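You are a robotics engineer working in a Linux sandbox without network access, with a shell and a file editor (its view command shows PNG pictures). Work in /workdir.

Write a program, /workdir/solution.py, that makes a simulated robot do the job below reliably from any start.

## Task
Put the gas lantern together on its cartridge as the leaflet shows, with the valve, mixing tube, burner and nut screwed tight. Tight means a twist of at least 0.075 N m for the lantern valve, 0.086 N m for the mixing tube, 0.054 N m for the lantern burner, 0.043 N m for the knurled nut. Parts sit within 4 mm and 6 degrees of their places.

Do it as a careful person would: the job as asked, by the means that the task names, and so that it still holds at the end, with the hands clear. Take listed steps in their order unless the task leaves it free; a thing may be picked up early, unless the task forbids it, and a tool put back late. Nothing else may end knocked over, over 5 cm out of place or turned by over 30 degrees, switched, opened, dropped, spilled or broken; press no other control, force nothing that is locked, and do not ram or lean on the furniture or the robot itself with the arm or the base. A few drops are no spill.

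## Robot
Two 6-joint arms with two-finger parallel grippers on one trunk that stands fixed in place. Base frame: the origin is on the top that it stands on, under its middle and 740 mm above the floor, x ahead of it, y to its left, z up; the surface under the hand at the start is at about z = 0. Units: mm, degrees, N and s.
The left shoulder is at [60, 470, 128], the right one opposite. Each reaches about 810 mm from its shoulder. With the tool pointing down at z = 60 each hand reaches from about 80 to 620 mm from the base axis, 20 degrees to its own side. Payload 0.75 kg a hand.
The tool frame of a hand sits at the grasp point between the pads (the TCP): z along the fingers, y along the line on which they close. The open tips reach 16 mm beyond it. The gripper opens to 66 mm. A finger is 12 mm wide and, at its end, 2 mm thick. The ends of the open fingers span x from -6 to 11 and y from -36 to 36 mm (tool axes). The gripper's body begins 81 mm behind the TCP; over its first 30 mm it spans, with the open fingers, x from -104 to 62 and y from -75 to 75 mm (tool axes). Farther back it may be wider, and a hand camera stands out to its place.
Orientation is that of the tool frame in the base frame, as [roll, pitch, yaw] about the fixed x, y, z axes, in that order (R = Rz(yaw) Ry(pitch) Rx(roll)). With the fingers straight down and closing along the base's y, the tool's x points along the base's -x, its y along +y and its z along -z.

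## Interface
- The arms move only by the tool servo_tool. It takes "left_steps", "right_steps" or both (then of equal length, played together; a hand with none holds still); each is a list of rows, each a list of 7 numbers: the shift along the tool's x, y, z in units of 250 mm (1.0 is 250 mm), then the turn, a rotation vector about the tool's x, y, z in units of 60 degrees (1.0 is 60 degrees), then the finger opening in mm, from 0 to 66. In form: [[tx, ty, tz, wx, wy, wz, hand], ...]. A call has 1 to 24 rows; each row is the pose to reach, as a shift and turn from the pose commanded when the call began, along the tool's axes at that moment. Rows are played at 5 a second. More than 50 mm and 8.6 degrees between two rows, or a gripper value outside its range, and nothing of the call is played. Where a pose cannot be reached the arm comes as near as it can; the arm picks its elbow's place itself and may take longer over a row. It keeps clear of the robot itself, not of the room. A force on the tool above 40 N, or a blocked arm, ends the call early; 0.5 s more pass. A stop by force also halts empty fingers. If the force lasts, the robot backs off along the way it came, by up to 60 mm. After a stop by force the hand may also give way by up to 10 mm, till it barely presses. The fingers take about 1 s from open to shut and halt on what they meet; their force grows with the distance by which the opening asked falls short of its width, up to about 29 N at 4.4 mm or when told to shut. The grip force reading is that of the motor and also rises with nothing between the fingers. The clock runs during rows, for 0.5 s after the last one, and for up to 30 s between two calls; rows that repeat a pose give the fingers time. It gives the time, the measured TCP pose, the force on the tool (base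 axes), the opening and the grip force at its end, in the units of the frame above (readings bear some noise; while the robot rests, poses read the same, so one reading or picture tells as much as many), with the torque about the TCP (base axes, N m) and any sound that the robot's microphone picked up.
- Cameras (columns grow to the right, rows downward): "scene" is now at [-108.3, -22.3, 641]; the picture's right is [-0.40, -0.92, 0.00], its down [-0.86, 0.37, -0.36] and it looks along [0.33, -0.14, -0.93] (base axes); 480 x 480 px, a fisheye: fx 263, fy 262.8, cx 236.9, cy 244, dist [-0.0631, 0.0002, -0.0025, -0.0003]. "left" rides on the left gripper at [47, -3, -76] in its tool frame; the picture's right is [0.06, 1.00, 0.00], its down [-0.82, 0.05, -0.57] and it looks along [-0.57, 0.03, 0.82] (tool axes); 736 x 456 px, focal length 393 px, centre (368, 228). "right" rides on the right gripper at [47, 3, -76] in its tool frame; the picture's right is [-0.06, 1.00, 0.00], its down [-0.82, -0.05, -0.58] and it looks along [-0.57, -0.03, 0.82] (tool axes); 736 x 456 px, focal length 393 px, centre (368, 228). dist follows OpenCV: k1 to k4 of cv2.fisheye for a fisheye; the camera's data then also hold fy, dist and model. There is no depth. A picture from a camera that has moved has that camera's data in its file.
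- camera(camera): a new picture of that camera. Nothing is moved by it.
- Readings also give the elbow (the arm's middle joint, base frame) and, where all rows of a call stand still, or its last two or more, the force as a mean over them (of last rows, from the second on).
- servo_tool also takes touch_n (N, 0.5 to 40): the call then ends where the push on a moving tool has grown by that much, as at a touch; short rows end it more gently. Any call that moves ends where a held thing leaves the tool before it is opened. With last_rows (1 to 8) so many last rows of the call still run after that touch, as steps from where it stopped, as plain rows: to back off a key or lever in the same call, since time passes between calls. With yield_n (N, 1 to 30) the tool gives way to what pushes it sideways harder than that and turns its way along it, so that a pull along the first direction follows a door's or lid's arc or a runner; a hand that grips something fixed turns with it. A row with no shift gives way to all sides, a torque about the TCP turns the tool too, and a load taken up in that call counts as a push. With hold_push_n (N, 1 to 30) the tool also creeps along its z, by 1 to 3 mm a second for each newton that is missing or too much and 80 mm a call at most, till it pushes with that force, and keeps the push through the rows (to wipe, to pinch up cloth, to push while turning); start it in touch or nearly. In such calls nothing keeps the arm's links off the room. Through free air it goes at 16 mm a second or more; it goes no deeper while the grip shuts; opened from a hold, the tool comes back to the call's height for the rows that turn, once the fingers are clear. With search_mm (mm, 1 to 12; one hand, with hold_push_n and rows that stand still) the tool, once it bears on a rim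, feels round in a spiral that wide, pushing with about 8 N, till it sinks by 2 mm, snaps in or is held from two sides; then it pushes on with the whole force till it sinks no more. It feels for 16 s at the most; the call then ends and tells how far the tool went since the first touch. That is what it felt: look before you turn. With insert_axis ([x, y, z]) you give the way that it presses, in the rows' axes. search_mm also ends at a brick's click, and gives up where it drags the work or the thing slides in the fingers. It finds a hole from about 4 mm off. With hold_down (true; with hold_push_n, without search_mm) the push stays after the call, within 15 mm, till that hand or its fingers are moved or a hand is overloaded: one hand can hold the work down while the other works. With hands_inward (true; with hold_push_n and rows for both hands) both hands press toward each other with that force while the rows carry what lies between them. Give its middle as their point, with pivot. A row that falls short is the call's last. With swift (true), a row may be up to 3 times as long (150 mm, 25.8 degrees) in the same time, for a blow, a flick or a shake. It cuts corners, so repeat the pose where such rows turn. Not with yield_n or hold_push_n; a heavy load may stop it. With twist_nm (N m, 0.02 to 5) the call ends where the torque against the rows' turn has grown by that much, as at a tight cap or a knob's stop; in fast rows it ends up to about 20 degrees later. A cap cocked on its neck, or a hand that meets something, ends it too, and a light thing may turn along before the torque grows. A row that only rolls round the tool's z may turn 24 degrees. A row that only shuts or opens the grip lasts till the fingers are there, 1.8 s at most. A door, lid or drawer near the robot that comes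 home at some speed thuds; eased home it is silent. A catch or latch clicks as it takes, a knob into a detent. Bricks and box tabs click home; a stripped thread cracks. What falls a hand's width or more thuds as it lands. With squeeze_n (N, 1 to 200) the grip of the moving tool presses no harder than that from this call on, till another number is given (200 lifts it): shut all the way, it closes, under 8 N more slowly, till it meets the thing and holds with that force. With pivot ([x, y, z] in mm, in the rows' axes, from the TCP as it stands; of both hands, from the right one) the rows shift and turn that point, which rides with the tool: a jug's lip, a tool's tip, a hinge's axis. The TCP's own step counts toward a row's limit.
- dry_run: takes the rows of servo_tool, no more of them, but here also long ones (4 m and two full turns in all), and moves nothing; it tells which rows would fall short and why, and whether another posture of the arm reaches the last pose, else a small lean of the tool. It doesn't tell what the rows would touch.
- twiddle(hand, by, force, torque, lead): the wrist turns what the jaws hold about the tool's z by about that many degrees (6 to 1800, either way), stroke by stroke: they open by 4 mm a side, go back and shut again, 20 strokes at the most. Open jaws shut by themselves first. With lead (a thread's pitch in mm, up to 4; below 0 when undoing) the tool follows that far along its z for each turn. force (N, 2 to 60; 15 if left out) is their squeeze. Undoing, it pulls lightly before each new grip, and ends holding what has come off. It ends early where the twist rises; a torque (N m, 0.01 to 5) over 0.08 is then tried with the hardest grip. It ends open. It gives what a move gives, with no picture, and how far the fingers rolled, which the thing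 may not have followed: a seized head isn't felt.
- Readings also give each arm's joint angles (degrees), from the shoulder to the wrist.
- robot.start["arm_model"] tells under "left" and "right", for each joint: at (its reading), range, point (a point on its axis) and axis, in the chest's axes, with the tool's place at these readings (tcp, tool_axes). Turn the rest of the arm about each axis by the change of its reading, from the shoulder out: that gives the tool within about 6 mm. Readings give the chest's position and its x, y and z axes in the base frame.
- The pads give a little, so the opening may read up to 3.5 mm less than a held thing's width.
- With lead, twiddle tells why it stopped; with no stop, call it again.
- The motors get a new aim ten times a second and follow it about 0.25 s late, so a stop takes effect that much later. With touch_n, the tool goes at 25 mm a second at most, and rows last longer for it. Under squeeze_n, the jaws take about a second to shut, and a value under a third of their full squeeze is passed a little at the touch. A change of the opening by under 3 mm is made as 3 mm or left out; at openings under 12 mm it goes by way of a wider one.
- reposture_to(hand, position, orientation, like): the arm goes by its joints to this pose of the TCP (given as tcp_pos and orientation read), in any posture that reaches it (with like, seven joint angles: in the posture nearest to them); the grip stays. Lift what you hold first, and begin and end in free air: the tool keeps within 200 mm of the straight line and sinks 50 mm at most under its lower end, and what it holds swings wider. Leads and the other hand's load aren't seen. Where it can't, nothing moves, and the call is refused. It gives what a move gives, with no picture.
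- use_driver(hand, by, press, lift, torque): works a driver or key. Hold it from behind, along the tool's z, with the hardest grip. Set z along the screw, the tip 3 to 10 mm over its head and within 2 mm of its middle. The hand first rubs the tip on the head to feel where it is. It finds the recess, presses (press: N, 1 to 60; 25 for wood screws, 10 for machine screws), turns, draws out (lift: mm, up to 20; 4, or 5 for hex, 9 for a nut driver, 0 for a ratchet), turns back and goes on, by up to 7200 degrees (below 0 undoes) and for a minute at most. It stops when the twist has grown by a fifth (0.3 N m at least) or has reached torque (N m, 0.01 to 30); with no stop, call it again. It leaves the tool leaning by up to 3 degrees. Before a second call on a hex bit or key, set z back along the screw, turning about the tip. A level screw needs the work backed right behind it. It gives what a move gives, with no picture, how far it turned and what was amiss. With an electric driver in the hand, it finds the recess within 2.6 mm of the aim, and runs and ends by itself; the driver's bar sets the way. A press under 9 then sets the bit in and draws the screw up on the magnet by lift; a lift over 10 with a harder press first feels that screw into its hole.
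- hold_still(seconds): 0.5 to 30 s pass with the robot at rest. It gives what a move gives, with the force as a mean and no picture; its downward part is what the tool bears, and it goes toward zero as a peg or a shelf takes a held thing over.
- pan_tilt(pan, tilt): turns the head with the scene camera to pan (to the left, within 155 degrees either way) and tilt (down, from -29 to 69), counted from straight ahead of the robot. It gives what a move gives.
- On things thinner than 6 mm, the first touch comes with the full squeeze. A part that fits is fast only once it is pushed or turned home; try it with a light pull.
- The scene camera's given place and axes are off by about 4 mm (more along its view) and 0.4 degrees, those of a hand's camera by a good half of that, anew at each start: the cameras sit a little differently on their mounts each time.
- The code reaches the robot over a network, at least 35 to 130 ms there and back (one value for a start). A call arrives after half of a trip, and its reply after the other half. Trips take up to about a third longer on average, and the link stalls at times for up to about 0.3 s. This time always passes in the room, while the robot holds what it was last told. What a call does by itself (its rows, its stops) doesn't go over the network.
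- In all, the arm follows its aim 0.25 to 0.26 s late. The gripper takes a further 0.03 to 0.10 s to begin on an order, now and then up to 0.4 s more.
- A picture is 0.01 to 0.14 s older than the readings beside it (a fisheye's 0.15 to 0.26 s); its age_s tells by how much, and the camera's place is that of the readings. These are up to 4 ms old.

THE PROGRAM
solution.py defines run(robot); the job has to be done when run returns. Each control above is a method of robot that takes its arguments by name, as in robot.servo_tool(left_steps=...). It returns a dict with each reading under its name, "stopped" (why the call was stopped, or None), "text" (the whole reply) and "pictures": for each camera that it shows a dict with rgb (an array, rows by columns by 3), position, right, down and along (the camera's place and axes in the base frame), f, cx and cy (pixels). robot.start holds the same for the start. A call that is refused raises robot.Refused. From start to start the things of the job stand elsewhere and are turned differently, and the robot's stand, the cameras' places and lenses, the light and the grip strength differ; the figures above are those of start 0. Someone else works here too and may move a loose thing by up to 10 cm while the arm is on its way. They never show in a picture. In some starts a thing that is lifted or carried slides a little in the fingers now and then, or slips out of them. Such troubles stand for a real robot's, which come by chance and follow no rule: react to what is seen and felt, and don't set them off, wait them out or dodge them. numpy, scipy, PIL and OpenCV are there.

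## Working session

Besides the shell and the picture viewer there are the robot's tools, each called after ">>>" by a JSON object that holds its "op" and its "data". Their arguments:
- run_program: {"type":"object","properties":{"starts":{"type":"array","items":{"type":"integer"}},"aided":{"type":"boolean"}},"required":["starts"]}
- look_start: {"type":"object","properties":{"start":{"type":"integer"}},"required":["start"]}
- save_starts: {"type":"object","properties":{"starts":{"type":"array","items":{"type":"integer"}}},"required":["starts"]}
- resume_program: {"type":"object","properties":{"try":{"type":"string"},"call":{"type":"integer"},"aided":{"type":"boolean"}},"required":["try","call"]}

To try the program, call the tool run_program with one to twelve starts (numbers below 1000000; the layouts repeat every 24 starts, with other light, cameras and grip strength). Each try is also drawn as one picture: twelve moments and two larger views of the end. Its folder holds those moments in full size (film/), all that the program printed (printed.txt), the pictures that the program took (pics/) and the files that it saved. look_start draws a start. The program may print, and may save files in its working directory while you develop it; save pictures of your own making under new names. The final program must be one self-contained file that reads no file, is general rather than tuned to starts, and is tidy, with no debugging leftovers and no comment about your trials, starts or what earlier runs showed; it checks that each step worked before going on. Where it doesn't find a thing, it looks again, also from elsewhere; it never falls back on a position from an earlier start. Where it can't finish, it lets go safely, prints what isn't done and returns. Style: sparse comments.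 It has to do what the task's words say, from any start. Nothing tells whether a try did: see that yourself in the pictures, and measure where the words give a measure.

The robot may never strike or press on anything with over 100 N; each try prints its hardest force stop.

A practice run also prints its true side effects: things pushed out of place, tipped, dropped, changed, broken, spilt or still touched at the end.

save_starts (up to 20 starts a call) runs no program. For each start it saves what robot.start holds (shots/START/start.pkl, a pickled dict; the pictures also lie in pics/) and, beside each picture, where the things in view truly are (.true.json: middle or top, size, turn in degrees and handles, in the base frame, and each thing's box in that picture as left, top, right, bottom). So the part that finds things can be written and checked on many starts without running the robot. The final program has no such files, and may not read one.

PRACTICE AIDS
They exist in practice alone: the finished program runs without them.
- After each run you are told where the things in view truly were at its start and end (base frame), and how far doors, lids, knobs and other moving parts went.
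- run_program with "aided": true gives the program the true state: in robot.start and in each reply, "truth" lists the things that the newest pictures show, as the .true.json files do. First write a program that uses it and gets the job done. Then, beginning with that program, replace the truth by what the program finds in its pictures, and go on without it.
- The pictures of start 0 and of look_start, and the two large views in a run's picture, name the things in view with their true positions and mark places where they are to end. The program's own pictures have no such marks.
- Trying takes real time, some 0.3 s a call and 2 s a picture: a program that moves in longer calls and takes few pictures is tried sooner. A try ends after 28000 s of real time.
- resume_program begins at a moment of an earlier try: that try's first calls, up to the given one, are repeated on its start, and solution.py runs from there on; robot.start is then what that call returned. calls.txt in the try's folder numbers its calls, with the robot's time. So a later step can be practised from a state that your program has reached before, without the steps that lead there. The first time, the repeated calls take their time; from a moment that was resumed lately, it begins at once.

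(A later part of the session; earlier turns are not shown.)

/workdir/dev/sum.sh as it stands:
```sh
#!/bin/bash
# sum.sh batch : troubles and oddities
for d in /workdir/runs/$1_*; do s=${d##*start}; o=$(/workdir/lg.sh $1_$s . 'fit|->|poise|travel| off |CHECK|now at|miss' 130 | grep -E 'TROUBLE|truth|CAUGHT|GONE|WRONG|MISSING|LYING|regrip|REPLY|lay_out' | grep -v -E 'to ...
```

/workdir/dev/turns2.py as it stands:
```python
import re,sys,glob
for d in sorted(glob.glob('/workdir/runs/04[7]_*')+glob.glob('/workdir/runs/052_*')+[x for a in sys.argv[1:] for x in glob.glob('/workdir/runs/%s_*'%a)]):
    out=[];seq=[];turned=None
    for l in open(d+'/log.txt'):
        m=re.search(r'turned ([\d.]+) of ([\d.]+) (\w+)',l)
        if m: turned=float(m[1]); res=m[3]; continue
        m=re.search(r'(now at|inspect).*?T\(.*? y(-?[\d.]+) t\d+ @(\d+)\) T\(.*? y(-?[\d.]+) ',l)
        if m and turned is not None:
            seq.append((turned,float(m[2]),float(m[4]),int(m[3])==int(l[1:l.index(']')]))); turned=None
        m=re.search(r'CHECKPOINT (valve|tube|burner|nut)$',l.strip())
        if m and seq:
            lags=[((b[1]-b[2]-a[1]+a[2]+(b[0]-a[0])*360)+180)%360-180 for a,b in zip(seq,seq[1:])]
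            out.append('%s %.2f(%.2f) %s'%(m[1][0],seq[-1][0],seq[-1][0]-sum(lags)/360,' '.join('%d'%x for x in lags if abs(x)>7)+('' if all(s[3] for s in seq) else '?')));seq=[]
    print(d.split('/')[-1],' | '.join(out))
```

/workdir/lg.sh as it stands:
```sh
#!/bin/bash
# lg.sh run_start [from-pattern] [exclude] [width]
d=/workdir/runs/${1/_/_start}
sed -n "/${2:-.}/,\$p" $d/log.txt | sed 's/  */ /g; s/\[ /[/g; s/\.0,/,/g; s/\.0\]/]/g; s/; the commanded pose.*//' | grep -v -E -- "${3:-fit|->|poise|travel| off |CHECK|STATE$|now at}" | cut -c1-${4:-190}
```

>>> {"op": "resume_program", "data": {"try": "064_start158", "call": 520, "aided": true}}

```text
start 158: the program ran to its end; ended at 1406 s after 146 calls; force stops 0; side effects: none; picture: runs/065_start158/film.png
truly, at the start (base frame, mm): globe seat middle [55.0, 310.0, 8.0], turned -103.0 degrees; mesh mantle middle [124.0, 187.0, 15.0], turned -69.0 degrees; wire guard middle [268.0, -148.0, 36.0], turned -93.0 degrees; glass globe middle [262.0, -295.0, 50.0], turned -70.0 degrees; heat shield middle [150.0, -218.0, 7.0], turned -84.0 degrees; lantern hood middle [30.0, -283.0, 13.0], turned -65.0 degrees; lantern valve middle [64.0, 96.0, 22.0], turned -58.0 degrees; mixing tube middle [184.0, 232.0, 28.0], turned -100.0 degrees; lantern burner middle [400.0, 136.0, 47.0], turned -107.0 degrees; knurled nut middle [40.0, -143.0, 10.0], turned -86.0 degrees; lantern leaflet middle [462.0, -217.0, 133.0], turned -97.0 degrees; gas cartridge middle [178.0, 0.0, 48.0], turned -90.0 degrees; jet holder middle [215.0, 132.0, 6.0], turned -57.0 degrees
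truly, at the end (base frame, mm): globe seat middle [168.0, 2.0, 124.0], turned -72.0 degrees; wire guard middle [167.0, 2.0, 155.0], turned -89.0 degrees; glass globe middle [169.0, 2.0, 169.0], turned -35.0 degrees; lantern hood middle [168.0, 1.0, 237.0], turned -30.0 degrees; knurled nut middle [168.0, 1.0, 259.0], turned -85.0 degrees; lantern leaflet middle [462.0, -217.0, 133.0], turned -97.0 degrees; jet holder middle [214.0, 133.0, 6.0], turned -57.0 degrees
The lantern is put together.
```

```bash
cd /workdir && ./lg.sh 065_158 . 'fit|->|poise| off |CHECK|STATE$|stroke|closed' 170 | head -30; grep " l \| r " runs/065_start158/poses.txt | grep follow | head -12 | cut -c1-130
```

```text
[520] plan nut 32.5 left [15. -91.86 -76.64] 
[520] travel spare -0 via 1
[521] travel spare -6 via 4
[526] hover miss [-6.54 0.81 0.2 ]
[529] down miss [-0.62 0.11 1.31]
[537] held [3.34 -0.05 22.92] [-15.17 -0.03] width 25.0 T([42, -138] z[39, 59] y-85.0 t0 @537)
[537] vantage 0.97 [-66.52 49.47 0. ] 0
[537] travel spare -8 via 2
[540] vantage True True foot [-66.71 49.46 276.62] lag1 -1.7 q6 12.0 Mz 0.04 w 25.0 in [3.29 -0.05 22.96] [-15.11 0.05] T([102, 49] z[276, 297] y-70.0 t0 @540)
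[546] gate foot [-0.05 -0.58 255.45] lag1 -0.2 q6 4.1 Mz -0.02 w 25.0
[548] rests foot [0.19 -0.96 255.69] lag1 0.2 q6 4.1 Mz 0.0 w 25.0
[551] travel spare -2 via 0
[552] travel spare 12 via 0
[556] hover miss [-1.84 -0.61 -0.93]
[557] down miss [-2.21 0.44 4.74]
[570] turned 0.41 of 6.7 free
[572] now at [0.07 0.2 255.87] T([170, 1] z[255, 275] y144.0 t0 @572) T([178, 1] z[0, 95] y-89.0 t0 @572)
[586] turned 1.29 of 6.7 free
[588] now at [0.05 0.12 254.87] T([170, 1] z[254, 274] y-175.0 t0 @588) T([178, 1] z[0, 95] y-89.0 t0 @588)
[597] turned 2.18 of 6.7 free
[599] now at [-0.07 0.21 254.14] T([170, 1] z[253, 273] y-132.0 t0 @599) T([178, 1] z[0, 95] y-89.0 t0 @599)
[608] turned 3.06 of 6.7 free
[610] now at [-0.09 0.16 253.17] T([170, 1] z[252, 272] y-89.0 t0 @610) T([179, 1] z[0, 95] y-89.0 t0 @610)
[619] turned 3.94 of 6.7 free
[621] now at [-0.15 0.21 252.62] T([170, 1] z[252, 272] y-47.0 t0 @621) T([179, 1] z[0, 95] y-89.0 t0 @621)
[630] turned 4.83 of 6.7 free
[632] now at [-0.15 0.19 251.86] T([170, 1] z[251, 271] y-3.0 t0 @632) T([179, 1] z[0, 95] y-89.0 t0 @632)
[642] turned 5.71 of 6.7 free
[644] now at [0.01 0.09 251. ] T([170, 1] z[250, 270] y38.0 t0 @644) T([178, 2] z[0, 95] y-89.0 t0 @644)
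[651] REPLY servo_tool stopped in row 10 (right hand): the torque grew by the amount asked
521 r play<send<follow [254.9, -467.0, 249.9] [179.5, 1.5, 179.4] F [4.5, -0.3, 2.5] w 51.8
522 l play<send<follow [353.1, 88.4, 347.0] [-179.3, 27.5, 129.3] F [-3.7, 5.6, -4.2] w 39.7
523 l play<send<follow [47.2, -119.8, 77.5] [-179.6, 11.9, 92.6] F [-0.4, -2.9, 2.4] w 39.7
525 l play<send<follow [45.1, -130.4, 38.1] [-179.5, 11.6, 92.5] F [0.3, 8.8, -0.1] w 39.7
529 l play<send<follow [51.0, -130.9, 23.5] [-179.7, 12.1, 93.1] F [0.6, -1.6, 2.0] w 39.7
535 l play<send<follow [53.1, -130.4, 30.6] [-179.8, 12.1, 92.9] F [-0.1, 0.1, -3.9] w 25.0
536 l play<send<follow [53.1, -126.3, 56.8] [-179.8, 12.4, 92.9] F [-0.6, -4.5, -2.8] w 25.0
538 l play<send<follow [112.1, 47.0, 343.8] [179.9, 11.8, 108.2] F [2.1, -8.3, 4.8] w 25.0
539 l play<send<follow [110.8, 59.7, 295.3] [-179.8, 12.6, 108.2] F [0.4, -6.4, 3.8] w 25.0
541 l play<send<follow [110.8, 59.9, 295.2] [-179.9, 12.6, 108.2] F [0.4, 2.1, -0.9] w 25.0
542 l play<send<follow [177.4, 10.5, 287.5] [-179.7, 12.1, 108.2] F [-2.6, 7.3, -5.8] w 25.0
551 l play<send<follow [175.5, 18.1, 310.2] [-179.7, 11.4, 108.3] F [-2.1, 7.6, -5.9] w 40.0
```

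```bash
cd /workdir && ./build.sh src/z_debug.py dev/x6.py
```

```text
(no output)
```

>>> {"op": "run_program", "data": {"starts": [84,85,86,87,88,89,90,91,92,93,94,95], "aided": true}}

```text
start 84: the program ran to its end; ended at 1467 s after 726 calls; force stops 0; side effects: none; picture: runs/066_start84/film.png
truly, at the start (base frame, mm): globe seat middle [64.0, 313.0, 8.0], turned -110.0 degrees; mesh mantle middle [117.0, 213.0, 15.0], turned -108.0 degrees; wire guard middle [310.0, -75.0, 36.0], turned -78.0 degrees; glass globe middle [239.0, -301.0, 50.0], turned -96.0 degrees; heat shield middle [64.0, -165.0, 7.0], turned -57.0 degrees; lantern hood middle [51.0, -314.0, 13.0], turned -69.0 degrees; lantern valve middle [26.0, 165.0, 22.0], turned -68.0 degrees; mixing tube middle [360.0, 55.0, 28.0], turned -108.0 degrees; lantern burner middle [231.0, 284.0, 47.0], turned -77.0 degrees; knurled nut middle [38.0, -66.0, 10.0], turned -90.0 degrees; gas cartridge middle [178.0, 0.0, 48.0], turned -90.0 degrees; jet holder middle [211.0, 154.0, 6.0], turned -123.0 degrees; lantern leaflet middle [415.0, -395.0, 133.0], turned -90.0 degrees
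truly, at the end (base frame, mm): globe seat middle [178.0, 18.0, 124.0], turned -82.0 degrees; wire guard middle [179.0, 17.0, 155.0], turned -84.0 degrees; glass globe middle [178.0, 19.0, 169.0], turned -60.0 degrees; lantern hood middle [178.0, 18.0, 237.0], turned 144.0 degrees; mixing tube middle [178.0, 18.0, 147.0], turned -157.0 degrees; knurled nut middle [178.0, 18.0, 259.0], turned -121.0 degrees; lantern leaflet middle [415.0, -395.0, 133.0], turned -90.0 degrees; jet holder middle [211.0, 155.0, 6.0], turned -123.0 degrees
shield: it is not where it was
The lantern is put together.

start 85: the program ran to its end; ended at 1550 s after 741 calls; force stops 0; side effects: none; picture: runs/066_start85/film.png
truly, at the start (base frame, mm): globe seat middle [82.0, 278.0, 8.0], turned -113.0 degrees; mesh mantle middle [202.0, 260.0, 15.0], turned -98.0 degrees; wire guard middle [277.0, -134.0, 36.0], turned -80.0 degrees; glass globe middle [286.0, -294.0, 50.0], turned -103.0 degrees; heat shield middle [137.0, -148.0, 7.0], turned -112.0 degrees; lantern hood middle [102.0, -282.0, 13.0], turned -87.0 degrees; lantern valve middle [56.0, 144.0, 22.0], turned -94.0 degrees; mixing tube middle [293.0, 97.0, 28.0], turned -65.0 degrees; lantern burner middle [334.0, 169.0, 47.0], turned -58.0 degrees; knurled nut middle [42.0, -105.0, 10.0], turned -115.0 degrees; lantern leaflet middle [480.0, -242.0, 133.0], turned -82.0 degrees; gas cartridge middle [178.0, 0.0, 48.0], turned -90.0 degrees; jet holder middle [230.0, 160.0, 6.0], turned -106.0 degrees
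truly, at the end (base frame, mm): globe seat middle [169.0, 6.0, 124.0], turned -117.0 degrees; wire guard middle [170.0, 5.0, 155.0], turned -14.0 degrees; glass globe middle [168.0, 5.0, 169.0], turned -65.0 degrees; lantern hood middle [169.0, 5.0, 237.0], turned -148.0 degrees; knurled nut middle [169.0, 5.0, 259.0], turned -115.0 degrees; lantern leaflet middle [480.0, -242.0, 133.0], turned -82.0 degrees; jet holder middle [229.0, 162.0, 6.0], turned -106.0 degrees
mantle: stopped in row 1 (left hand): the held thing left the tool; the commanded pose is now the measured one
guard: it is not where it was
The lantern is put together.

start 86: the program ran to its end; ended at 1580 s after 740 calls; force stops 0; side effects: none; picture: runs/066_start86/film.png
truly, at the start (base frame, mm): globe seat middle [55.0, 310.0, 8.0], turned -103.0 degrees; mesh mantle middle [124.0, 187.0, 15.0], turned -69.0 degrees; wire guard middle [268.0, -148.0, 36.0], turned -93.0 degrees; glass globe middle [262.0, -295.0, 50.0], turned -70.0 degrees; heat shield middle [150.0, -218.0, 7.0], turned -84.0 degrees; lantern hood middle [31.0, -283.0, 13.0], turned -65.0 degrees; lantern valve middle [64.0, 96.0, 22.0], turned -58.0 degrees; mixing tube middle [184.0, 232.0, 28.0], turned -100.0 degrees; lantern burner middle [400.0, 136.0, 47.0], turned -107.0 degrees; knurled nut middle [40.0, -143.0, 10.0], turned -86.0 degrees; lantern leaflet middle [462.0, -217.0, 133.0], turned -97.0 degrees; gas cartridge middle [178.0, 0.0, 48.0], turned -90.0 degrees; jet holder middle [215.0, 132.0, 6.0], turned -57.0 degrees
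truly, at the end (base frame, mm): globe seat middle [172.0, 3.0, 124.0], turned -74.0 degrees; wire guard middle [172.0, 4.0, 155.0], turned -92.0 degrees; glass globe middle [171.0, 4.0, 169.0], turned -40.0 degrees; lantern hood middle [172.0, 4.0, 237.0], turned -32.0 degrees; mixing tube middle [172.0, 3.0, 147.0], turned -99.0 degrees; knurled nut middle [172.0, 3.0, 259.0], turned -120.0 degrees; lantern leaflet middle [462.0, -217.0, 133.0], turned -97.0 degrees; jet holder middle [214.0, 133.0, 6.0], turned -57.0 degrees
The lantern is put together.

start 87: the program ran to its end; ended at 1474 s after 694 calls; force stops 0; side effects: none; picture: runs/066_start87/film.png
truly, at the start (base frame, mm): globe seat middle [16.0, 174.0, 8.0], turned -92.0 degrees; mesh mantle middle [278.0, 282.0, 15.0], turned -77.0 degrees; wire guard middle [265.0, -148.0, 36.0], turned -94.0 degrees; glass globe middle [247.0, -299.0, 50.0], turned -87.0 degrees; heat shield middle [167.0, -145.0, 7.0], turned -81.0 degrees; lantern hood middle [68.0, -281.0, 13.0], turned -77.0 degrees; lantern valve middle [30.0, 84.0, 22.0], turned -84.0 degrees; mixing tube middle [379.0, 48.0, 28.0], turned -58.0 degrees; lantern burner middle [229.0, 271.0, 47.0], turned -109.0 degrees; knurled nut middle [75.0, -56.0, 10.0], turned -109.0 degrees; lantern leaflet middle [477.0, -209.0, 133.0], turned -99.0 degrees; jet holder middle [250.0, 120.0, 6.0], turned -94.0 degrees; gas cartridge middle [178.0, 0.0, 48.0], turned -90.0 degrees
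truly, at the end (base frame, mm): globe seat middle [171.0, 1.0, 124.0], turned -77.0 degrees; wire guard middle [172.0, 0.0, 155.0], turned -75.0 degrees; glass globe middle [171.0, 1.0, 169.0], turned -55.0 degrees; lantern hood middle [171.0, 1.0, 237.0], turned -163.0 degrees; mixing tube middle [171.0, 1.0, 147.0], turned 33.0 degrees; knurled nut middle [171.0, 1.0, 259.0], turned -132.0 degrees; lantern leaflet middle [477.0, -209.0, 133.0], turned -99.0 degrees; jet holder middle [250.0, 121.0, 6.0], turned -94.0 degrees
nut: stopped in row 5 (right hand): the held thing left the tool; the commanded pose is now the measured one
The lantern is put together.

start 88: the program ran to its end; ended at 1683 s after 798 calls; force stops 0; side effects: none; picture: runs/066_start88/film.png
truly, at the start (base frame, mm): globe seat middle [42.0, 296.0, 8.0], turned -79.0 degrees; mesh mantle middle [142.0, 194.0, 15.0], turned -94.0 degrees; wire guard middle [244.0, -143.0, 36.0], turned -111.0 degrees; glass globe middle [288.0, -281.0, 50.0], turned -80.0 degrees; heat shield middle [133.0, -195.0, 7.0], turned -79.0 degrees; lantern hood middle [155.0, -332.0, 13.0], turned -79.0 degrees; lantern valve middle [42.0, 183.0, 22.0], turned -71.0 degrees; mixing tube middle [243.0, 196.0, 28.0], turned -52.0 degrees; lantern burner middle [379.0, 181.0, 47.0], turned -72.0 degrees; knurled nut middle [54.0, -151.0, 10.0], turned -77.0 degrees; lantern leaflet middle [489.0, -280.0, 133.0], turned -92.0 degrees; jet holder middle [219.0, 112.0, 6.0], turned -72.0 degrees; gas cartridge middle [178.0, 0.0, 48.0], turned -90.0 degrees
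truly, at the end (base frame, mm): globe seat middle [174.0, 11.0, 124.0], turned -71.0 degrees; wire guard middle [172.0, 10.0, 155.0], turned -88.0 degrees; glass globe middle [173.0, 11.0, 169.0], turned -44.0 degrees; lantern hood middle [174.0, 11.0, 237.0], turned 52.0 degrees; mixing tube middle [174.0, 11.0, 147.0], turned -97.0 degrees; knurled nut middle [174.0, 11.0, 259.0], turned -108.0 degrees; lantern leaflet middle [489.0, -280.0, 133.0], turned -92.0 degrees; jet holder middle [218.0, 113.0, 6.0], turned -72.0 degrees
hood: it is not where it was
The lantern is put together.

start 89: the program ran to its end; ended at 1502 s after 721 calls; force stops 0; side effects: none; picture: runs/066_start89/film.png
truly, at the start (base frame, mm): globe seat middle [49.0, 281.0, 8.0], turned -78.0 degrees; mesh mantle middle [291.0, 252.0, 15.0], turned -70.0 degrees; wire guard middle [231.0, -160.0, 36.0], turned -91.0 degrees; glass globe middle [303.0, -271.0, 50.0], turned -100.0 degrees; heat shield middle [70.0, -179.0, 7.0], turned -86.0 degrees; lantern hood middle [132.0, -304.0, 13.0], turned -79.0 degrees; lantern valve middle [24.0, 95.0, 22.0], turned -97.0 degrees; mixing tube middle [282.0, 70.0, 28.0], turned -126.0 degrees; lantern burner middle [218.0, 270.0, 47.0], turned -81.0 degrees; knurled nut middle [71.0, -94.0, 10.0], turned -117.0 degrees; lantern leaflet middle [490.0, -314.0, 133.0], turned -87.0 degrees; gas cartridge middle [178.0, 0.0, 48.0], turned -90.0 degrees; jet holder middle [152.0, 134.0, 6.0], turned -90.0 degrees
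truly, at the end (base frame, mm): globe seat middle [171.0, 6.0, 124.0], turned -90.0 degrees; wire guard middle [170.0, 5.0, 155.0], turned -72.0 degrees; glass globe middle [172.0, 6.0, 169.0], turned -64.0 degrees; lantern hood middle [171.0, 6.0, 237.0], turned 20.0 degrees; mixing tube middle [171.0, 6.0, 147.0], turned 117.0 degrees; knurled nut middle [171.0, 6.0, 259.0], turned -146.0 degrees; lantern leaflet middle [490.0, -314.0, 133.0], turned -87.0 degrees; jet holder middle [152.0, 134.0, 6.0], turned -90.0 degrees
The lantern is put together.

start 90: the program ran to its end; ended at 1487 s after 689 calls; force stops 0; side effects: none; picture: runs/066_start90/film.png
truly, at the start (base frame, mm): globe seat middle [32.0, 288.0, 8.0], turned -77.0 degrees; mesh mantle middle [127.0, 224.0, 15.0], turned -57.0 degrees; wire guard middle [255.0, -147.0, 36.0], turned -109.0 degrees; glass globe middle [262.0, -278.0, 50.0], turned -75.0 degrees; heat shield middle [74.0, -152.0, 7.0], turned -81.0 degrees; lantern hood middle [145.0, -310.0, 13.0], turned -88.0 degrees; lantern valve middle [9.0, 171.0, 22.0], turned -78.0 degrees; mixing tube middle [284.0, 213.0, 28.0], turned -103.0 degrees; lantern burner middle [213.0, 226.0, 47.0], turned -108.0 degrees; knurled nut middle [2.0, -179.0, 10.0], turned -109.0 degrees; lantern leaflet middle [434.0, -311.0, 133.0], turned -86.0 degrees; gas cartridge middle [178.0, 0.0, 48.0], turned -90.0 degrees; jet holder middle [46.0, 87.0, 6.0], turned -91.0 degrees
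truly, at the end (base frame, mm): globe seat middle [170.0, -5.0, 124.0], turned -70.0 degrees; wire guard middle [170.0, -4.0, 155.0], turned -75.0 degrees; glass globe middle [169.0, -4.0, 169.0], turned -46.0 degrees; heat shield middle [169.0, -4.0, 226.0], turned -92.0 degrees; lantern hood middle [169.0, -4.0, 237.0], turned 11.0 degrees; mixing tube middle [170.0, -4.0, 147.0], turned -152.0 degrees; lantern burner middle [169.0, -4.0, 212.0], turned -138.0 degrees; knurled nut middle [169.0, -4.0, 259.0], turned -139.0 degrees; lantern leaflet middle [434.0, -311.0, 133.0], turned -86.0 degrees
The lantern is put together.

start 91: the program ran to its end; ended at 1564 s after 745 calls; force stops 0; side effects: none; picture: runs/066_start91/film.png
truly, at the start (base frame, mm): globe seat middle [28.0, 255.0, 8.0], turned -110.0 degrees; mesh mantle middle [183.0, 262.0, 15.0], turned -100.0 degrees; wire guard middle [265.0, -127.0, 36.0], turned -97.0 degrees; glass globe middle [230.0, -293.0, 50.0], turned -60.0 degrees; heat shield middle [128.0, -184.0, 7.0], turned -99.0 degrees; lantern hood middle [21.0, -301.0, 13.0], turned -72.0 degrees; lantern valve middle [-24.0, 129.0, 22.0], turned -96.0 degrees; mixing tube middle [250.0, 170.0, 28.0], turned -63.0 degrees; lantern burner middle [324.0, 242.0, 47.0], turned -78.0 degrees; knurled nut middle [56.0, -210.0, 10.0], turned -95.0 degrees; gas cartridge middle [178.0, 0.0, 48.0], turned -90.0 degrees; jet holder middle [188.0, 166.0, 6.0], turned -83.0 degrees; lantern leaflet middle [462.0, -353.0, 133.0], turned -96.0 degrees
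truly, at the end (base frame, mm): globe seat middle [171.0, 4.0, 124.0], turned -96.0 degrees; wire guard middle [172.0, 3.0, 155.0], turned -88.0 degrees; glass globe middle [172.0, 4.0, 169.0], turned -34.0 degrees; lantern hood middle [170.0, 3.0, 237.0], turned 152.0 degrees; knurled nut middle [171.0, 4.0, 259.0], turned -131.0 degrees; lantern leaflet middle [462.0, -353.0, 133.0], turned -96.0 degrees; jet holder middle [187.0, 167.0, 6.0], turned -83.0 degrees
The lantern is put together.

start 92: the program ran to its end; ended at 1449 s after 694 calls; force stops 0; side effects: none; picture: runs/066_start92/film.png
truly, at the start (base frame, mm): globe seat middle [31.0, 298.0, 8.0], turned -124.0 degrees; mesh mantle middle [170.0, 277.0, 15.0], turned -105.0 degrees; wire guard middle [298.0, -154.0, 36.0], turned -114.0 degrees; glass globe middle [288.0, -286.0, 50.0], turned -74.0 degrees; heat shield middle [168.0, -125.0, 7.0], turned -92.0 degrees; lantern hood middle [129.0, -284.0, 13.0], turned -102.0 degrees; lantern valve middle [85.0, 188.0, 22.0], turned -84.0 degrees; mixing tube middle [328.0, 130.0, 28.0], turned -63.0 degrees; lantern burner middle [219.0, 258.0, 47.0], turned -67.0 degrees; knurled nut middle [75.0, -128.0, 10.0], turned -86.0 degrees; gas cartridge middle [178.0, 0.0, 48.0], turned -90.0 degrees; lantern leaflet middle [496.0, -314.0, 133.0], turned -85.0 degrees; jet holder middle [167.0, 133.0, 6.0], turned -125.0 degrees
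truly, at the end (base frame, mm): globe seat middle [163.0, -3.0, 124.0], turned -119.0 degrees; mesh mantle middle [163.0, -2.0, 199.0], turned -130.0 degrees; wire guard middle [163.0, -4.0, 155.0], turned -130.0 degrees; glass globe middle [163.0, -2.0, 169.0], turned -41.0 degrees; lantern hood middle [163.0, -3.0, 237.0], turned -54.0 degrees; mixing tube middle [163.0, -3.0, 147.0], turned -109.0 degrees; lantern burner middle [163.0, -3.0, 212.0], turned -116.0 degrees; knurled nut middle [163.0, -3.0, 259.0], turned -120.0 degrees; lantern leaflet middle [496.0, -314.0, 133.0], turned -85.0 degrees; jet holder middle [166.0, 134.0, 6.0], turned -125.0 degrees
The lantern is put together.

start 93: the program ran to its end; ended at 1526 s after 707 calls; force stops 0; side effects: none; picture: runs/066_start93/film.png
truly, at the start (base frame, mm): globe seat middle [80.0, 293.0, 8.0], turned -64.0 degrees; mesh mantle middle [295.0, 290.0, 15.0], turned -59.0 degrees; wire guard middle [263.0, -170.0, 36.0], turned -87.0 degrees; glass globe middle [281.0, -306.0, 50.0], turned -86.0 degrees; heat shield middle [175.0, -139.0, 7.0], turned -90.0 degrees; lantern hood middle [55.0, -270.0, 13.0], turned -95.0 degrees; lantern valve middle [55.0, 177.0, 22.0], turned -71.0 degrees; mixing tube middle [281.0, 71.0, 28.0], turned -99.0 degrees; lantern burner middle [383.0, 183.0, 47.0], turned -107.0 degrees; knurled nut middle [149.0, -241.0, 10.0], turned -85.0 degrees; lantern leaflet middle [447.0, -197.0, 133.0], turned -84.0 degrees; gas cartridge middle [178.0, 0.0, 48.0], turned -90.0 degrees; jet holder middle [128.0, 188.0, 6.0], turned -99.0 degrees
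truly, at the end (base frame, mm): globe seat middle [171.0, 0.0, 124.0], turned 29.0 degrees; wire guard middle [172.0, 0.0, 155.0], turned -30.0 degrees; glass globe middle [171.0, 0.0, 169.0], turned -49.0 degrees; lantern hood middle [171.0, 0.0, 237.0], turned -65.0 degrees; mixing tube middle [171.0, 1.0, 147.0], turned 151.0 degrees; knurled nut middle [171.0, 1.0, 259.0], turned -93.0 degrees; lantern leaflet middle [447.0, -197.0, 133.0], turned -84.0 degrees; jet holder middle [128.0, 189.0, 6.0], turned -99.0 degrees
The lantern is put together.

start 94: the program ran to its end; ended at 1438 s after 691 calls; force stops 0; side effects: none; picture: runs/066_start94/film.png
truly, at the start (base frame, mm): globe seat middle [6.0, 296.0, 8.0], turned -78.0 degrees; mesh mantle middle [108.0, 318.0, 15.0], turned -121.0 degrees; wire guard middle [248.0, -131.0, 36.0], turned -102.0 degrees; glass globe middle [275.0, -296.0, 50.0], turned -113.0 degrees; heat shield middle [127.0, -142.0, 7.0], turned -112.0 degrees; lantern hood middle [47.0, -270.0, 13.0], turned -92.0 degrees; lantern valve middle [45.0, 188.0, 22.0], turned -115.0 degrees; mixing tube middle [354.0, 58.0, 28.0], turned -96.0 degrees; lantern burner middle [195.0, 329.0, 47.0], turned -68.0 degrees; knurled nut middle [156.0, -259.0, 10.0], turned -110.0 degrees; lantern leaflet middle [467.0, -205.0, 133.0], turned -85.0 degrees; gas cartridge middle [178.0, 0.0, 48.0], turned -90.0 degrees; jet holder middle [241.0, 142.0, 6.0], turned -79.0 degrees
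truly, at the end (base frame, mm): globe seat middle [165.0, 4.0, 124.0], turned -58.0 degrees; wire guard middle [165.0, 4.0, 155.0], turned -77.0 degrees; glass globe middle [165.0, 4.0, 169.0], turned -74.0 degrees; lantern hood middle [165.0, 4.0, 237.0], turned -63.0 degrees; mixing tube middle [165.0, 4.0, 147.0], turned -139.0 degrees; knurled nut middle [165.0, 4.0, 259.0], turned -112.0 degrees; lantern leaflet middle [467.0, -205.0, 133.0], turned -85.0 degrees; jet holder middle [240.0, 143.0, 6.0], turned -79.0 degrees
The lantern is put together.

start 95: the program ran to its end; ended at 1617 s after 780 calls; force stops 0; side effects: none; picture: runs/066_start95/film.png
truly, at the start (base frame, mm): globe seat middle [93.0, 308.0, 8.0], turned -83.0 degrees; mesh mantle middle [198.0, 297.0, 15.0], turned -112.0 degrees; wire guard middle [295.0, -164.0, 36.0], turned -83.0 degrees; glass globe middle [305.0, -280.0, 50.0], turned -52.0 degrees; heat shield middle [178.0, -197.0, 7.0], turned -75.0 degrees; lantern hood middle [17.0, -282.0, 13.0], turned -122.0 degrees; lantern valve middle [41.0, 172.0, 22.0], turned -108.0 degrees; mixing tube middle [345.0, 44.0, 28.0], turned -121.0 degrees; lantern burner middle [329.0, 167.0, 47.0], turned -107.0 degrees; knurled nut middle [5.0, -134.0, 10.0], turned -81.0 degrees; gas cartridge middle [178.0, 0.0, 48.0], turned -90.0 degrees; lantern leaflet middle [483.0, -351.0, 133.0], turned -93.0 degrees; jet holder middle [178.0, 209.0, 6.0], turned -81.0 degrees
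truly, at the end (base frame, mm): globe seat middle [175.0, 3.0, 124.0], turned -144.0 degrees; wire guard middle [176.0, 4.0, 155.0], turned -95.0 degrees; glass globe middle [175.0, 4.0, 169.0], turned -12.0 degrees; lantern hood middle [175.0, 3.0, 237.0], turned 153.0 degrees; knurled nut middle [175.0, 3.0, 259.0], turned -122.0 degrees; lantern leaflet middle [483.0, -351.0, 133.0], turned -93.0 degrees; jet holder middle [178.0, 212.0, 6.0], turned -81.0 degrees
tube: stopped in row 5 (left hand): the held thing left the tool; the commanded pose is now the measured one
shield: it is not where it was
The lantern is put together.
```

```bash
cd /workdir; ls; dev/sum.sh 066 2>&1 | head -80
```

```text
__pycache__
build.sh
dev
final.sh
lg.sh
mont.py
pics
runs
shots
solution.py
src
src_v1
src_v10
src_v2
src_v3
src_v4
src_v5
src_v6
src_v7
src_v8
src_v9
start0
== 84 gates 16
[511] TROUBLE shield it is not where it was  mount take straddle confirm w [16.1, 38.1]
[512] truth T([-13, -189] z[0, 14] y-57.0 t0 @512) 
[641] regrip -4.822140068931731
== 85 gates 17
[406] truth T([191, 261] z[0, 30] y-101.0 t0 @406) 
[450] TROUBLE guard it is not where it was  mount take straddle confirm w [17.1, 42.5]
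[451] truth T([266, -221] z[0, 72] y-82.0 t0 @451) 
== 86 gates 18
[505] CAUGHT UP globe -2.8260708483611046 [np.float64(0.25), np.float64(0.26), np.float64(0.27), np.float64(0.4), np.float64(0.42)
== 87 gates 16
[534] truth T([76, -61] z[0, 20] y-102.0 t0 @534) 
== 88 gates 16
[57] STATE globe MISSING T([288, -281] z[0, 100] y-80.0 t0 @57)
[617] TROUBLE hood it is not where it was  mount take straddle confirm w [15.6, 51.7]
[618] truth T([204, -362] z[0, 25] y-80.0 t0 @618) 
== 89 gates 16
== 90 gates 16
== 91 gates 16
[61] STATE globe MISSING T([230, -293] z[0, 100] y-60.0 t0 @61)
== 92 gates 16
== 93 gates 16
== 94 gates 15
== 95 gates 17
[146] CAUGHT UP jet -1.939329138512171 [np.float64(0.41), np.float64(0.39), np.float64(0.49), np.float64(0.51), np.float64(0.4)]
[206] truth T([345, 46] z[0, 57] y-126.0 t3 @206) 
[567] TROUBLE shield it is not where it was  mount take straddle confirm w [15.9, 38.1]
[568] truth T([89, -203] z[0, 14] y-74.0 t0 @568) 
```

```bash
cd /workdir; python3 dev/turns2.py 066 2>&1 | grep 066 | head -20; cat final.sh
```

```text
066_start84 v 3.00(2.97) 9 | t 3.03(3.04)  | b 3.07(3.05)  | n 6.01(6.01) 
066_start85 v 2.98(2.97)  | t 3.07(3.08)  | b 3.03(3.00)  | n 6.07(6.04) 11
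066_start86 v 2.97(2.97)  | t 3.11(3.06)  | b 3.02(3.02)  | n 6.05(6.05) 
066_start87 v 3.01(3.01)  | t 3.04(3.04)  | b 3.02(3.02)  | n 6.04(6.04) 
066_start88 v 3.03(2.97) 19 | t 3.03(3.04)  | b 3.09(3.04) 8 8 | n 6.06(6.05) 
066_start89 v 3.06(2.97) 21 | t 3.01(2.77) 86 | b 3.28(3.25)  | n 6.08(6.06) -8
066_start90 v 2.98(2.98)  | t 3.04(3.03)  | b 3.01(3.02)  | n 6.02(6.01) 
066_start91 v 2.98(2.98)  | t 3.02(3.03)  | b 3.02(3.02)  | n 6.07(6.05) 
066_start92 v 3.06(3.02) 13 | t 3.02(3.02)  | b 3.02(3.00)  | n 6.27(6.24) 10
066_start93 v 2.98(2.97)  | t 3.30(3.05) 61 24 | b 3.00(3.00)  | n 6.06(6.04) 7
066_start94 v 2.98(2.98)  | t 3.05(3.03)  | b 3.01(3.01)  | n 6.06(6.04) 7
066_start95 v 2.99(2.99)  | t 3.40(3.08) 57 53 | b 3.04(3.03)  | n 6.06(6.05) 
#!/bin/bash
cd /workdir
{ cat src/[a-y]_*.py | grep -v '#D$'; printf '\n\ndef run(robot):\n    Job(robot).work()\n'; } > solution.py
python3 -m py_compile solution.py
```

```bash
cd /workdir; ./final.sh; wc -l solution.py; awk 'length>120' solution.py; grep -n "#D\|log(\|show(\|checkpoint\|tru(" solution.py; python3 -m pyflakes solution.py 2>&1 | head; cp solution.py dev/final_067.py; sed -n 1,330p solution.py
```

```text
1842 solution.py
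291:        r, g, b = np.log(self.smooth[self.pixel(self.project(X))] + 8).T
436:    grey = np.log(view.smooth.mean(2) + 8) - table[0]
python3.13: No module named pyflakes
"""Puts the gas lantern together on its cartridge.

The outlines of the parts are fitted to the hand cameras' pictures. One filter follows where the parts
are and how far the arms truly lie from their readings; the arms are steered by that estimate.
Lengths are in mm, angles in radians, poses are 4 x 4 matrices.
"""
from contextlib import suppress
from itertools import product

import cv2
import numpy as np

DEG = np.pi / 180
UP = np.array([0, 0, 1.])


# ---------------------------------------------------------------- poses

def rot(v):
    return cv2.Rodrigues(np.asarray(v, float))[0]


def rotvec(R):
    v = np.array([R[2, 1] - R[1, 2], R[0, 2] - R[2, 0], R[1, 0] - R[0, 1]]) / 2
    s, c = np.linalg.norm(v), (np.trace(R) - 1) / 2
    return v * np.arctan2(s, c) / max(s, 1e-12) if c > -.99 else cv2.Rodrigues(R)[0].ravel()


def pose(t=(0, 0, 0), R=np.eye(3)):
    T = np.eye(4)
    T[:3, :3], T[:3, 3] = R, t
    return T


def inv(T):
    return pose(-T[:3, :3].T @ T[:3, 3], T[:3, :3].T)


def apply(T, P):
    return P @ T[:3, :3].T + T[:3, 3]


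def moved(T, d):
    """T shifted by d[:3] and turned about its own origin by d[3:]."""
    return pose(T[:3, 3] + d[:3], rot(d[3:]) @ T[:3, :3])


def gap(A, B):
    """The move that takes B to A."""
    return np.r_[A[:3, 3] - B[:3, 3], rotvec(A[:3, :3] @ B[:3, :3].T)]


def raised(T, z):
    return pose(z * UP) @ T


def skew(v):
    return np.array([[0, -v[2], v[1]], [v[2], 0, -v[0]], [-v[1], v[0], 0]])


def unit(v):
    return v / np.maximum(np.linalg.norm(v, axis=-1, keepdims=True), 1e-9)


def bearing(v):
    return np.arctan2(v[1], v[0])


def toward(angle):
    return np.array([np.cos(angle), np.sin(angle), 0])


def wrap(angle, period=2 * np.pi):
    return (angle + period / 2) % period - period / 2


def squared(columns):
    u, _, vt = np.linalg.svd(np.array(columns, float).T)
    return u @ vt


def spread(xy=0., z=0., tilt=0., yaw=0.):
    """Standard deviations of a pose, from mm and degrees."""
    return np.array([xy, xy, z, tilt * DEG, tilt * DEG, yaw * DEG])


# ---------------------------------------------------------------- shapes

class Lathe:
    """A body of revolution, from closed anticlockwise (r, z) outlines; marks are further circles."""

    def __init__(self, *outlines, marks=(), crease=25, clear=False):
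        corners, sides = [], []
        for line in outlines:
            line = np.array(line, float)
            run = np.roll(line, -1, 0) - line
            normal = unit(np.c_[run[:, 1], -run[:, 0]])
            for i, (r, z) in enumerate(line):
                if r > 0:
                    sharp = normal[i] @ normal[i - 1] < np.cos(crease * DEG)
                    corners.append([r, z, *normal[i - 1], *normal[i], sharp])
                if r > 0 or run[i, 0] > 0:
                    sides.append([r, z, *run[i], *normal[i]])
        corners += [[r, z, nr, nz, nr, nz, 1] for r, z, nr, nz in marks]
        self.corners, self.sides, self.clear = np.array(corners), np.array(sides), clear
        self.radius, self.height = self.corners[:, :2].max(0)

    def hides(self, P, eye):
        hit = np.zeros(len(P), bool)
        if self.clear:
            return hit
        D = eye - P
        r, z, dr, dz = self.sides.T[:4]
        dz = np.where(np.abs(dz) < 1e-3, 1e-3, dz)
        a0, a1 = r + dr / dz * (P[:, 2:] - z), dr / dz * D[:, 2:]
        A = (D[:, :2] ** 2).sum(1)[:, None] - a1 ** 2
        B = (P[:, :2] * D[:, :2]).sum(1)[:, None] - a0 * a1
        disc = B * B - A * ((P[:, :2] ** 2).sum(1)[:, None] - a0 ** 2)
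        for sign in (1, -1):
            t = (-B + sign * np.sqrt(np.maximum(disc, 0))) / np.where(np.abs(A) < 1e-9, 1e-9, A)
            along = (P[:, 2:] + t * D[:, 2:] - z) / dz
            hit |= ((disc > 0) & (t > 0) & (t < 1) & (along >= 0) & (along <= 1)).any(1)
        return hit

    def edges(self, eye, step):
        """Points and tangents of the creases and silhouettes that are seen from eye."""
        rows = []
        for i, (r, z, ar, az, br, bz, sharp) in enumerate(self.corners):
            n = max(10, int(2 * np.pi * r / step))
            a = (np.arange(n) + .37 * i) * 2 * np.pi / n
            out = eye[0] * np.cos(a) + eye[1] * np.sin(a) - r
            front, back = out * ar + (eye[2] - z) * az > 0, out * br + (eye[2] - z) * bz > 0
            a = a[front | back if sharp else front != back]
            rows.append(np.column_stack([a, np.tile([r, z, 0, 1, 0, ar + br, az + bz], (len(a), 1))]))
        for r, z, dr, dz, nr, nz in self.sides[self.sides[:, 4] > 1e-3]:
            cos = (r - nz * (eye[2] - z) / nr) / max(np.hypot(*eye[:2]), 1e-6)
            n = int(np.hypot(dr, dz) / step + .5)
            if abs(cos) < 1 and n:
                rows += [[[bearing(eye) + sign * np.arccos(cos), r + k * dr, z + k * dz, dr, 0, dz, nr, nz]]
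                         for sign in (1, -1) for k in (np.arange(n) + .5) / n]
        a, r, z, tr, ta, tz, nr, nz = np.vstack(rows).T
        c, s = np.cos(a), np.sin(a)
        P = np.c_[r * c, r * s, z]
        seen = ~self.hides(P + .15 * unit(np.c_[nr * c, nr * s, nz]), eye)
        return P[seen], unit(np.c_[tr * c - ta * s, tr * s + ta * c, tz])[seen]


def along_segments(A, B, step):
    n = (np.linalg.norm(B - A, axis=1) / step).astype(int)
    i = np.repeat(np.arange(len(A)), n)
    share = (np.arange(len(i)) - np.repeat(np.cumsum(n) - n, n) + 1) / (n[i] + 1)
    return A[i] + share[:, None] * (B - A)[i], unit(B - A)[i], i


class Prisms:
    """Convex solids, each given as (number of corners, angle of the first, (r, z) sections)."""

    def __init__(self, *solids):
        lines, self.solids = [], []
        for n, first, sections in solids:
            a = first * DEG + np.arange(n) * 2 * np.pi / n
            rings = [np.c_[r * np.cos(a), r * np.sin(a), np.full(n, z)] for r, z in sections]
            walls = [unit(np.cross(np.roll(lo, -1, 0) - lo, hi - lo)) for lo, hi in zip(rings, rings[1:])]
            faces = [np.tile(-UP, (n, 1))] + walls + [np.tile(UP, (n, 1))]
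            for k, ring in enumerate(rings):
                lines += zip(ring, np.roll(ring, -1, 0), faces[k], faces[k + 1])
            for k, wall in enumerate(walls):
                lines += zip(rings[k], rings[k + 1], np.roll(wall, 1, 0), wall)
            N = np.vstack(walls + [UP, -UP])
            self.solids.append((N, (N * np.vstack(rings[:-1] + [rings[-1][0], rings[0][0]])).sum(1)))
        self.lines = np.array(lines)
        self.radius, self.height = np.hypot(*self.lines[:, 0, :2].T).max(), self.lines[:, 0, 2].max()

    def hides(self, P, eye):
        hit = np.zeros(len(P), bool)
        for N, level in self.solids:
            rate = (eye - P) @ N.T
            t = (level - P @ N.T) / np.where(np.abs(rate) < 1e-9, 1e-9, rate)
            hit |= np.maximum(np.where(rate < 0, t, 0).max(1), 0) < np.minimum(np.where(rate >= 0, t, 1).min(1), 1)
        return hit

    def edges(self, eye, step):
        lines = self.lines[((eye - self.lines[:, :1]) * self.lines[:, 2:]).sum(2).max(1) > 0]
        P, T, i = along_segments(lines[:, 0], lines[:, 1], step)
        seen = ~self.hides(P + .15 * (lines[i, 2] + lines[i, 3]), eye)
        return P[seen], T[seen]


class Joined:
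    """Two shapes as one."""

    def __init__(self, a, b):
        self.pairs, self.radius, self.height = ((a, b), (b, a)), max(a.radius, b.radius), max(a.height, b.height)

    def hides(self, P, eye):
        return np.any([shape.hides(P, eye) for shape, _ in self.pairs], 0)

    def edges(self, eye, step):
        rows = [np.hstack(shape.edges(eye, step)) for shape, _ in self.pairs]
        return np.hsplit(np.vstack([r[~other.hides(r[:, :3], eye)] for r, (_, other) in zip(rows, self.pairs)]), 2)


class Fingers:
    """The fingers' sharp edges and their outlines in the tool frame, at one opening."""
    LINES = np.array([[(7.5, .09, 16), (-1.66, .01, 16)], [(-1.66, .01, 16), (-23.5, 6.04, -45)],
                      [(8.4, 2.51, 15), (15.73, 17.8, -20.97)]])
    OUTLINE = np.array([(7.5, 0, 16.5), (-3, 0, 16.5), (-27, 6.5, -48), (-27, 60, -48), (30, 60, -48),
                        (29, 18, -45), (19.5, 20, -36), (7.5, 1.5, 16.5)])
    radius, height = 30, 0

    def __init__(self, width):
        self.lines = np.vstack([(self.LINES + [0, width / 2, 0]) * [1, s, 1] for s in (1, -1)])
        self.outlines = [(self.OUTLINE + [0, width / 2, 0]) * [1, s, 1] for s in (1, -1)]

    def edges(self, eye, step):
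        return along_segments(self.lines[:, 0], self.lines[:, 1], step)[:2]


def wire(r, z):
    return [(r + 1.7 * np.cos(a), z + 1.7 * np.sin(a)) for a in np.arange(8) * np.pi / 4]


SHAPES = {
    'cartridge': Lathe([(0, 0), (56.8, 0), (56.8, 2.1), (57.1, 2.1), (57.1, 11.7), (54.2, 11.7), (54.2, 55.8),
                        (49.3, 67), (36.2, 76.5), (17, 81.3), (17, 85.7), (4.8, 85.7), (4.8, 91.6), (3.9, 94.7),
                        (0, 94.7)], marks=[(11.85, 85.7, 0, 1)], crease=40),
    'valve': Lathe([(0, 0), (15.2, 0), (16, 1), (16, 28.6), (15.1, 30), (7.8, 30), (7.8, 42.7), (7.5, 43.7),
                    (4.1, 43.7), (4.1, 20), (0, 20)], crease=30),
    'holder': Prisms((4, 45, [(31.2, 0), (31.2, 11.7)]), (6, 0, [(6.5, 11.7), (6.5, 22.4), (4.2, 24.9)])),
    'jet': Joined(Prisms((6, 0, [(6.44, 9.15), (6.44, 18.6), (4.08, 20.45)])),
                  Lathe([(0, 0), (3.93, 0), (3.93, 9.05), (0, 9.05)])),
    'seat': Lathe([(8.45, 0), (41.9, 0), (41.9, 14.45), (39.9, 14.45), (39.9, 2.1), (33, 2.1), (33, 8.5),
                   (31.4, 8.5), (31.4, 2.1), (8.45, 2.1)]),
    'tube': Lathe([(0, 0), (13.75, 0), (13.75, 23.2), (12.05, 27.7), (6.95, 29.9), (6.95, 45.9), (4.7, 45.9),
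                   (4.7, 52.9), (3.9, 54.7), (0, 54.7)], crease=28),
    'burner': Lathe([(0, 0), (11.9, 0), (11.9, 16.8), (11, 18.5), (3, 18.5), (3, 92.6), (1.95, 94), (0, 94)],
                    marks=[(3, 84.4, 1, 0)], crease=35),
    'mantle': Lathe([(3.5, 0), (11, 0), (14, 5), (14, 23.8), (9.9, 30), (3.5, 30)], crease=28),
    'guard': Lathe(wire(36.2, 1.7), wire(36.2, 38), wire(36.2, 70.2)),
    'globe': Lathe([(27.5, 0), (29.9, 0), (29.9, 99.8), (27.5, 99.8)], clear=True),
    'shield': Lathe([(3.35, 0), (32.5, 0), (32.5, 2), (11.1, 3.5), (11.1, 12.8), (9.9, 13.5), (3.35, 13.5)]),
    'hood': Lathe([(3.45, 0), (47.1, 0), (47.1, 1.4), (18, 12.7), (18, 22.7), (16, 24.8), (3.45, 24.8)]),
    'nut': Lathe([(0, 0), (12.9, 0), (12.9, 13.1), (10.3, 17), (5.5, 19.6), (0, 20)],
                 marks=[(12.9, 13.1, 1, .5)], crease=60),
}


# ---------------------------------------------------------------- pictures

class View:
    """One picture; points are given in its camera's frame."""

    def __init__(self, picture):
        self.picture, self.rgb = picture, np.ascontiguousarray(picture['rgb'])
        self.f, self.centre = float(picture['f']), np.array([picture['cx'], picture['cy']], np.float32) - .5
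        self.dist = picture.get('dist')
        self.given = pose(picture['position'], squared([picture['right'], picture['down'], picture['along']]))
        self.size = np.array(self.rgb.shape[1::-1])
        self.smooth = cv2.GaussianBlur(self.rgb.astype(np.float32), (0, 0), .7)
        self.blind = np.ones(self.rgb.shape[:2], np.uint8)
        self.blind[3:-3, 3:-3] = 0
        self.maps = None

    def halved(self):
        half = View(dict(self.picture, rgb=cv2.resize(self.rgb, None, fx=.5, fy=.5, interpolation=cv2.INTER_AREA),
                         **{key: self.picture[key] / 2 for key in ('f', 'cx', 'cy')}))
        half.blind |= self.blind[::2, ::2]
        return half

    def greens(self):
        """The picture's green tint alone, in which glass stands out."""
        r, g, b = cv2.GaussianBlur(self.smooth + 8, (0, 0), 1).transpose(2, 0, 1)
        tint = g / np.sqrt(r * b)
        green = View(dict(self.picture, rgb=np.dstack([100 * (tint / np.median(tint)) ** 8] * 3)))
        green.blind = self.blind
        return green

    def project(self, X):
        u = X[..., :2] / np.maximum(X[..., 2:], 1)
        if self.dist is not None:
            r = np.maximum(np.linalg.norm(u, axis=-1, keepdims=True), 1e-6)
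            a = np.arctan(r)
            u = u / r * a * (1 + a * a * (float(self.dist[0]) + a * a * float(self.dist[1] + self.dist[2])))
        return u * self.f + self.centre

    def pixel(self, u):
        u = np.clip(u + .5, 0, self.size - 1).astype(np.int32)
        return u[..., 1], u[..., 0]

    def tint(self, X):
        r, g, b = np.log(self.smooth[self.pixel(self.project(X))] + 8).T
        return np.c_[(r + g + b) / 3, r - b, g - (r + b) / 2]

    def cover(self, outlines):
        mask = np.zeros_like(self.blind)
        for X in outlines:
            cv2.fillPoly(mask, [self.project(X).round().astype(np.int32)], 1)
        self.blind |= cv2.dilate(mask, np.ones((11, 11), np.uint8))

    def outline(self, shape, T, pixels, others=()):
        """A shape's edge samples: points, picture points and normals, and which of them are in sight."""
        P, tangent = shape.edges(inv(T)[:3, 3], pixels * np.linalg.norm(apply(T, shape.height / 2 * UP)) / self.f)
        X = apply(T, P)
        u = self.project(X)
        run = unit(self.project(apply(T, P + .1 * tangent)) - u)
        # Edges that fall on one another count once.
        free = np.zeros(len(X), bool)
        free[np.unique(np.round(u / (.6 * pixels)) @ [1, 1e4], return_index=True)[1]] = True
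        free &= X[:, 2] > 20
        for other, S in others:
            free[free] = ~other.hides(apply(inv(S), X[free]), inv(S)[:3, 3])
        return X[free], u[free], (run[:, ::-1] * [1, -1])[free], self.blind[self.pixel(u[free])] == 0

    def edge_maps(self):
        """Edge strength, for each of eight directions."""
        if self.maps is None:
            coarse = self.dist is None
            image = cv2.GaussianBlur(np.sqrt(self.rgb.astype(np.float32) + 8) * 20, (0, 0), 1.1 if coarse else .6)
            gx, gy = cv2.Sobel(image, -1, 1, 0) / 8, cv2.Sobel(image, -1, 0, 1) / 8
            e = np.array([np.linalg.norm(gx * float(np.cos(a)) + gy * float(np.sin(a)), axis=2)
                          for a in np.arange(8) * np.pi / 8])
            e = np.maximum(e - .8 * np.roll(e, 4, 0), 0)
            self.maps = np.array([cv2.GaussianBlur(m, (0, 0), 1.2 if coarse else .5) for m in e / (e + 3)])
            self.maps -= .8 * cv2.GaussianBlur(self.maps.mean(0), (0, 0), 5)
            self.maps[:, self.blind > 0] = .03
        return self.maps

    def match(self, u, normal, reach):
        """Offset and strength of the best edge along each normal."""
        d = np.arange(-reach - .5, reach + .75, .5)
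```

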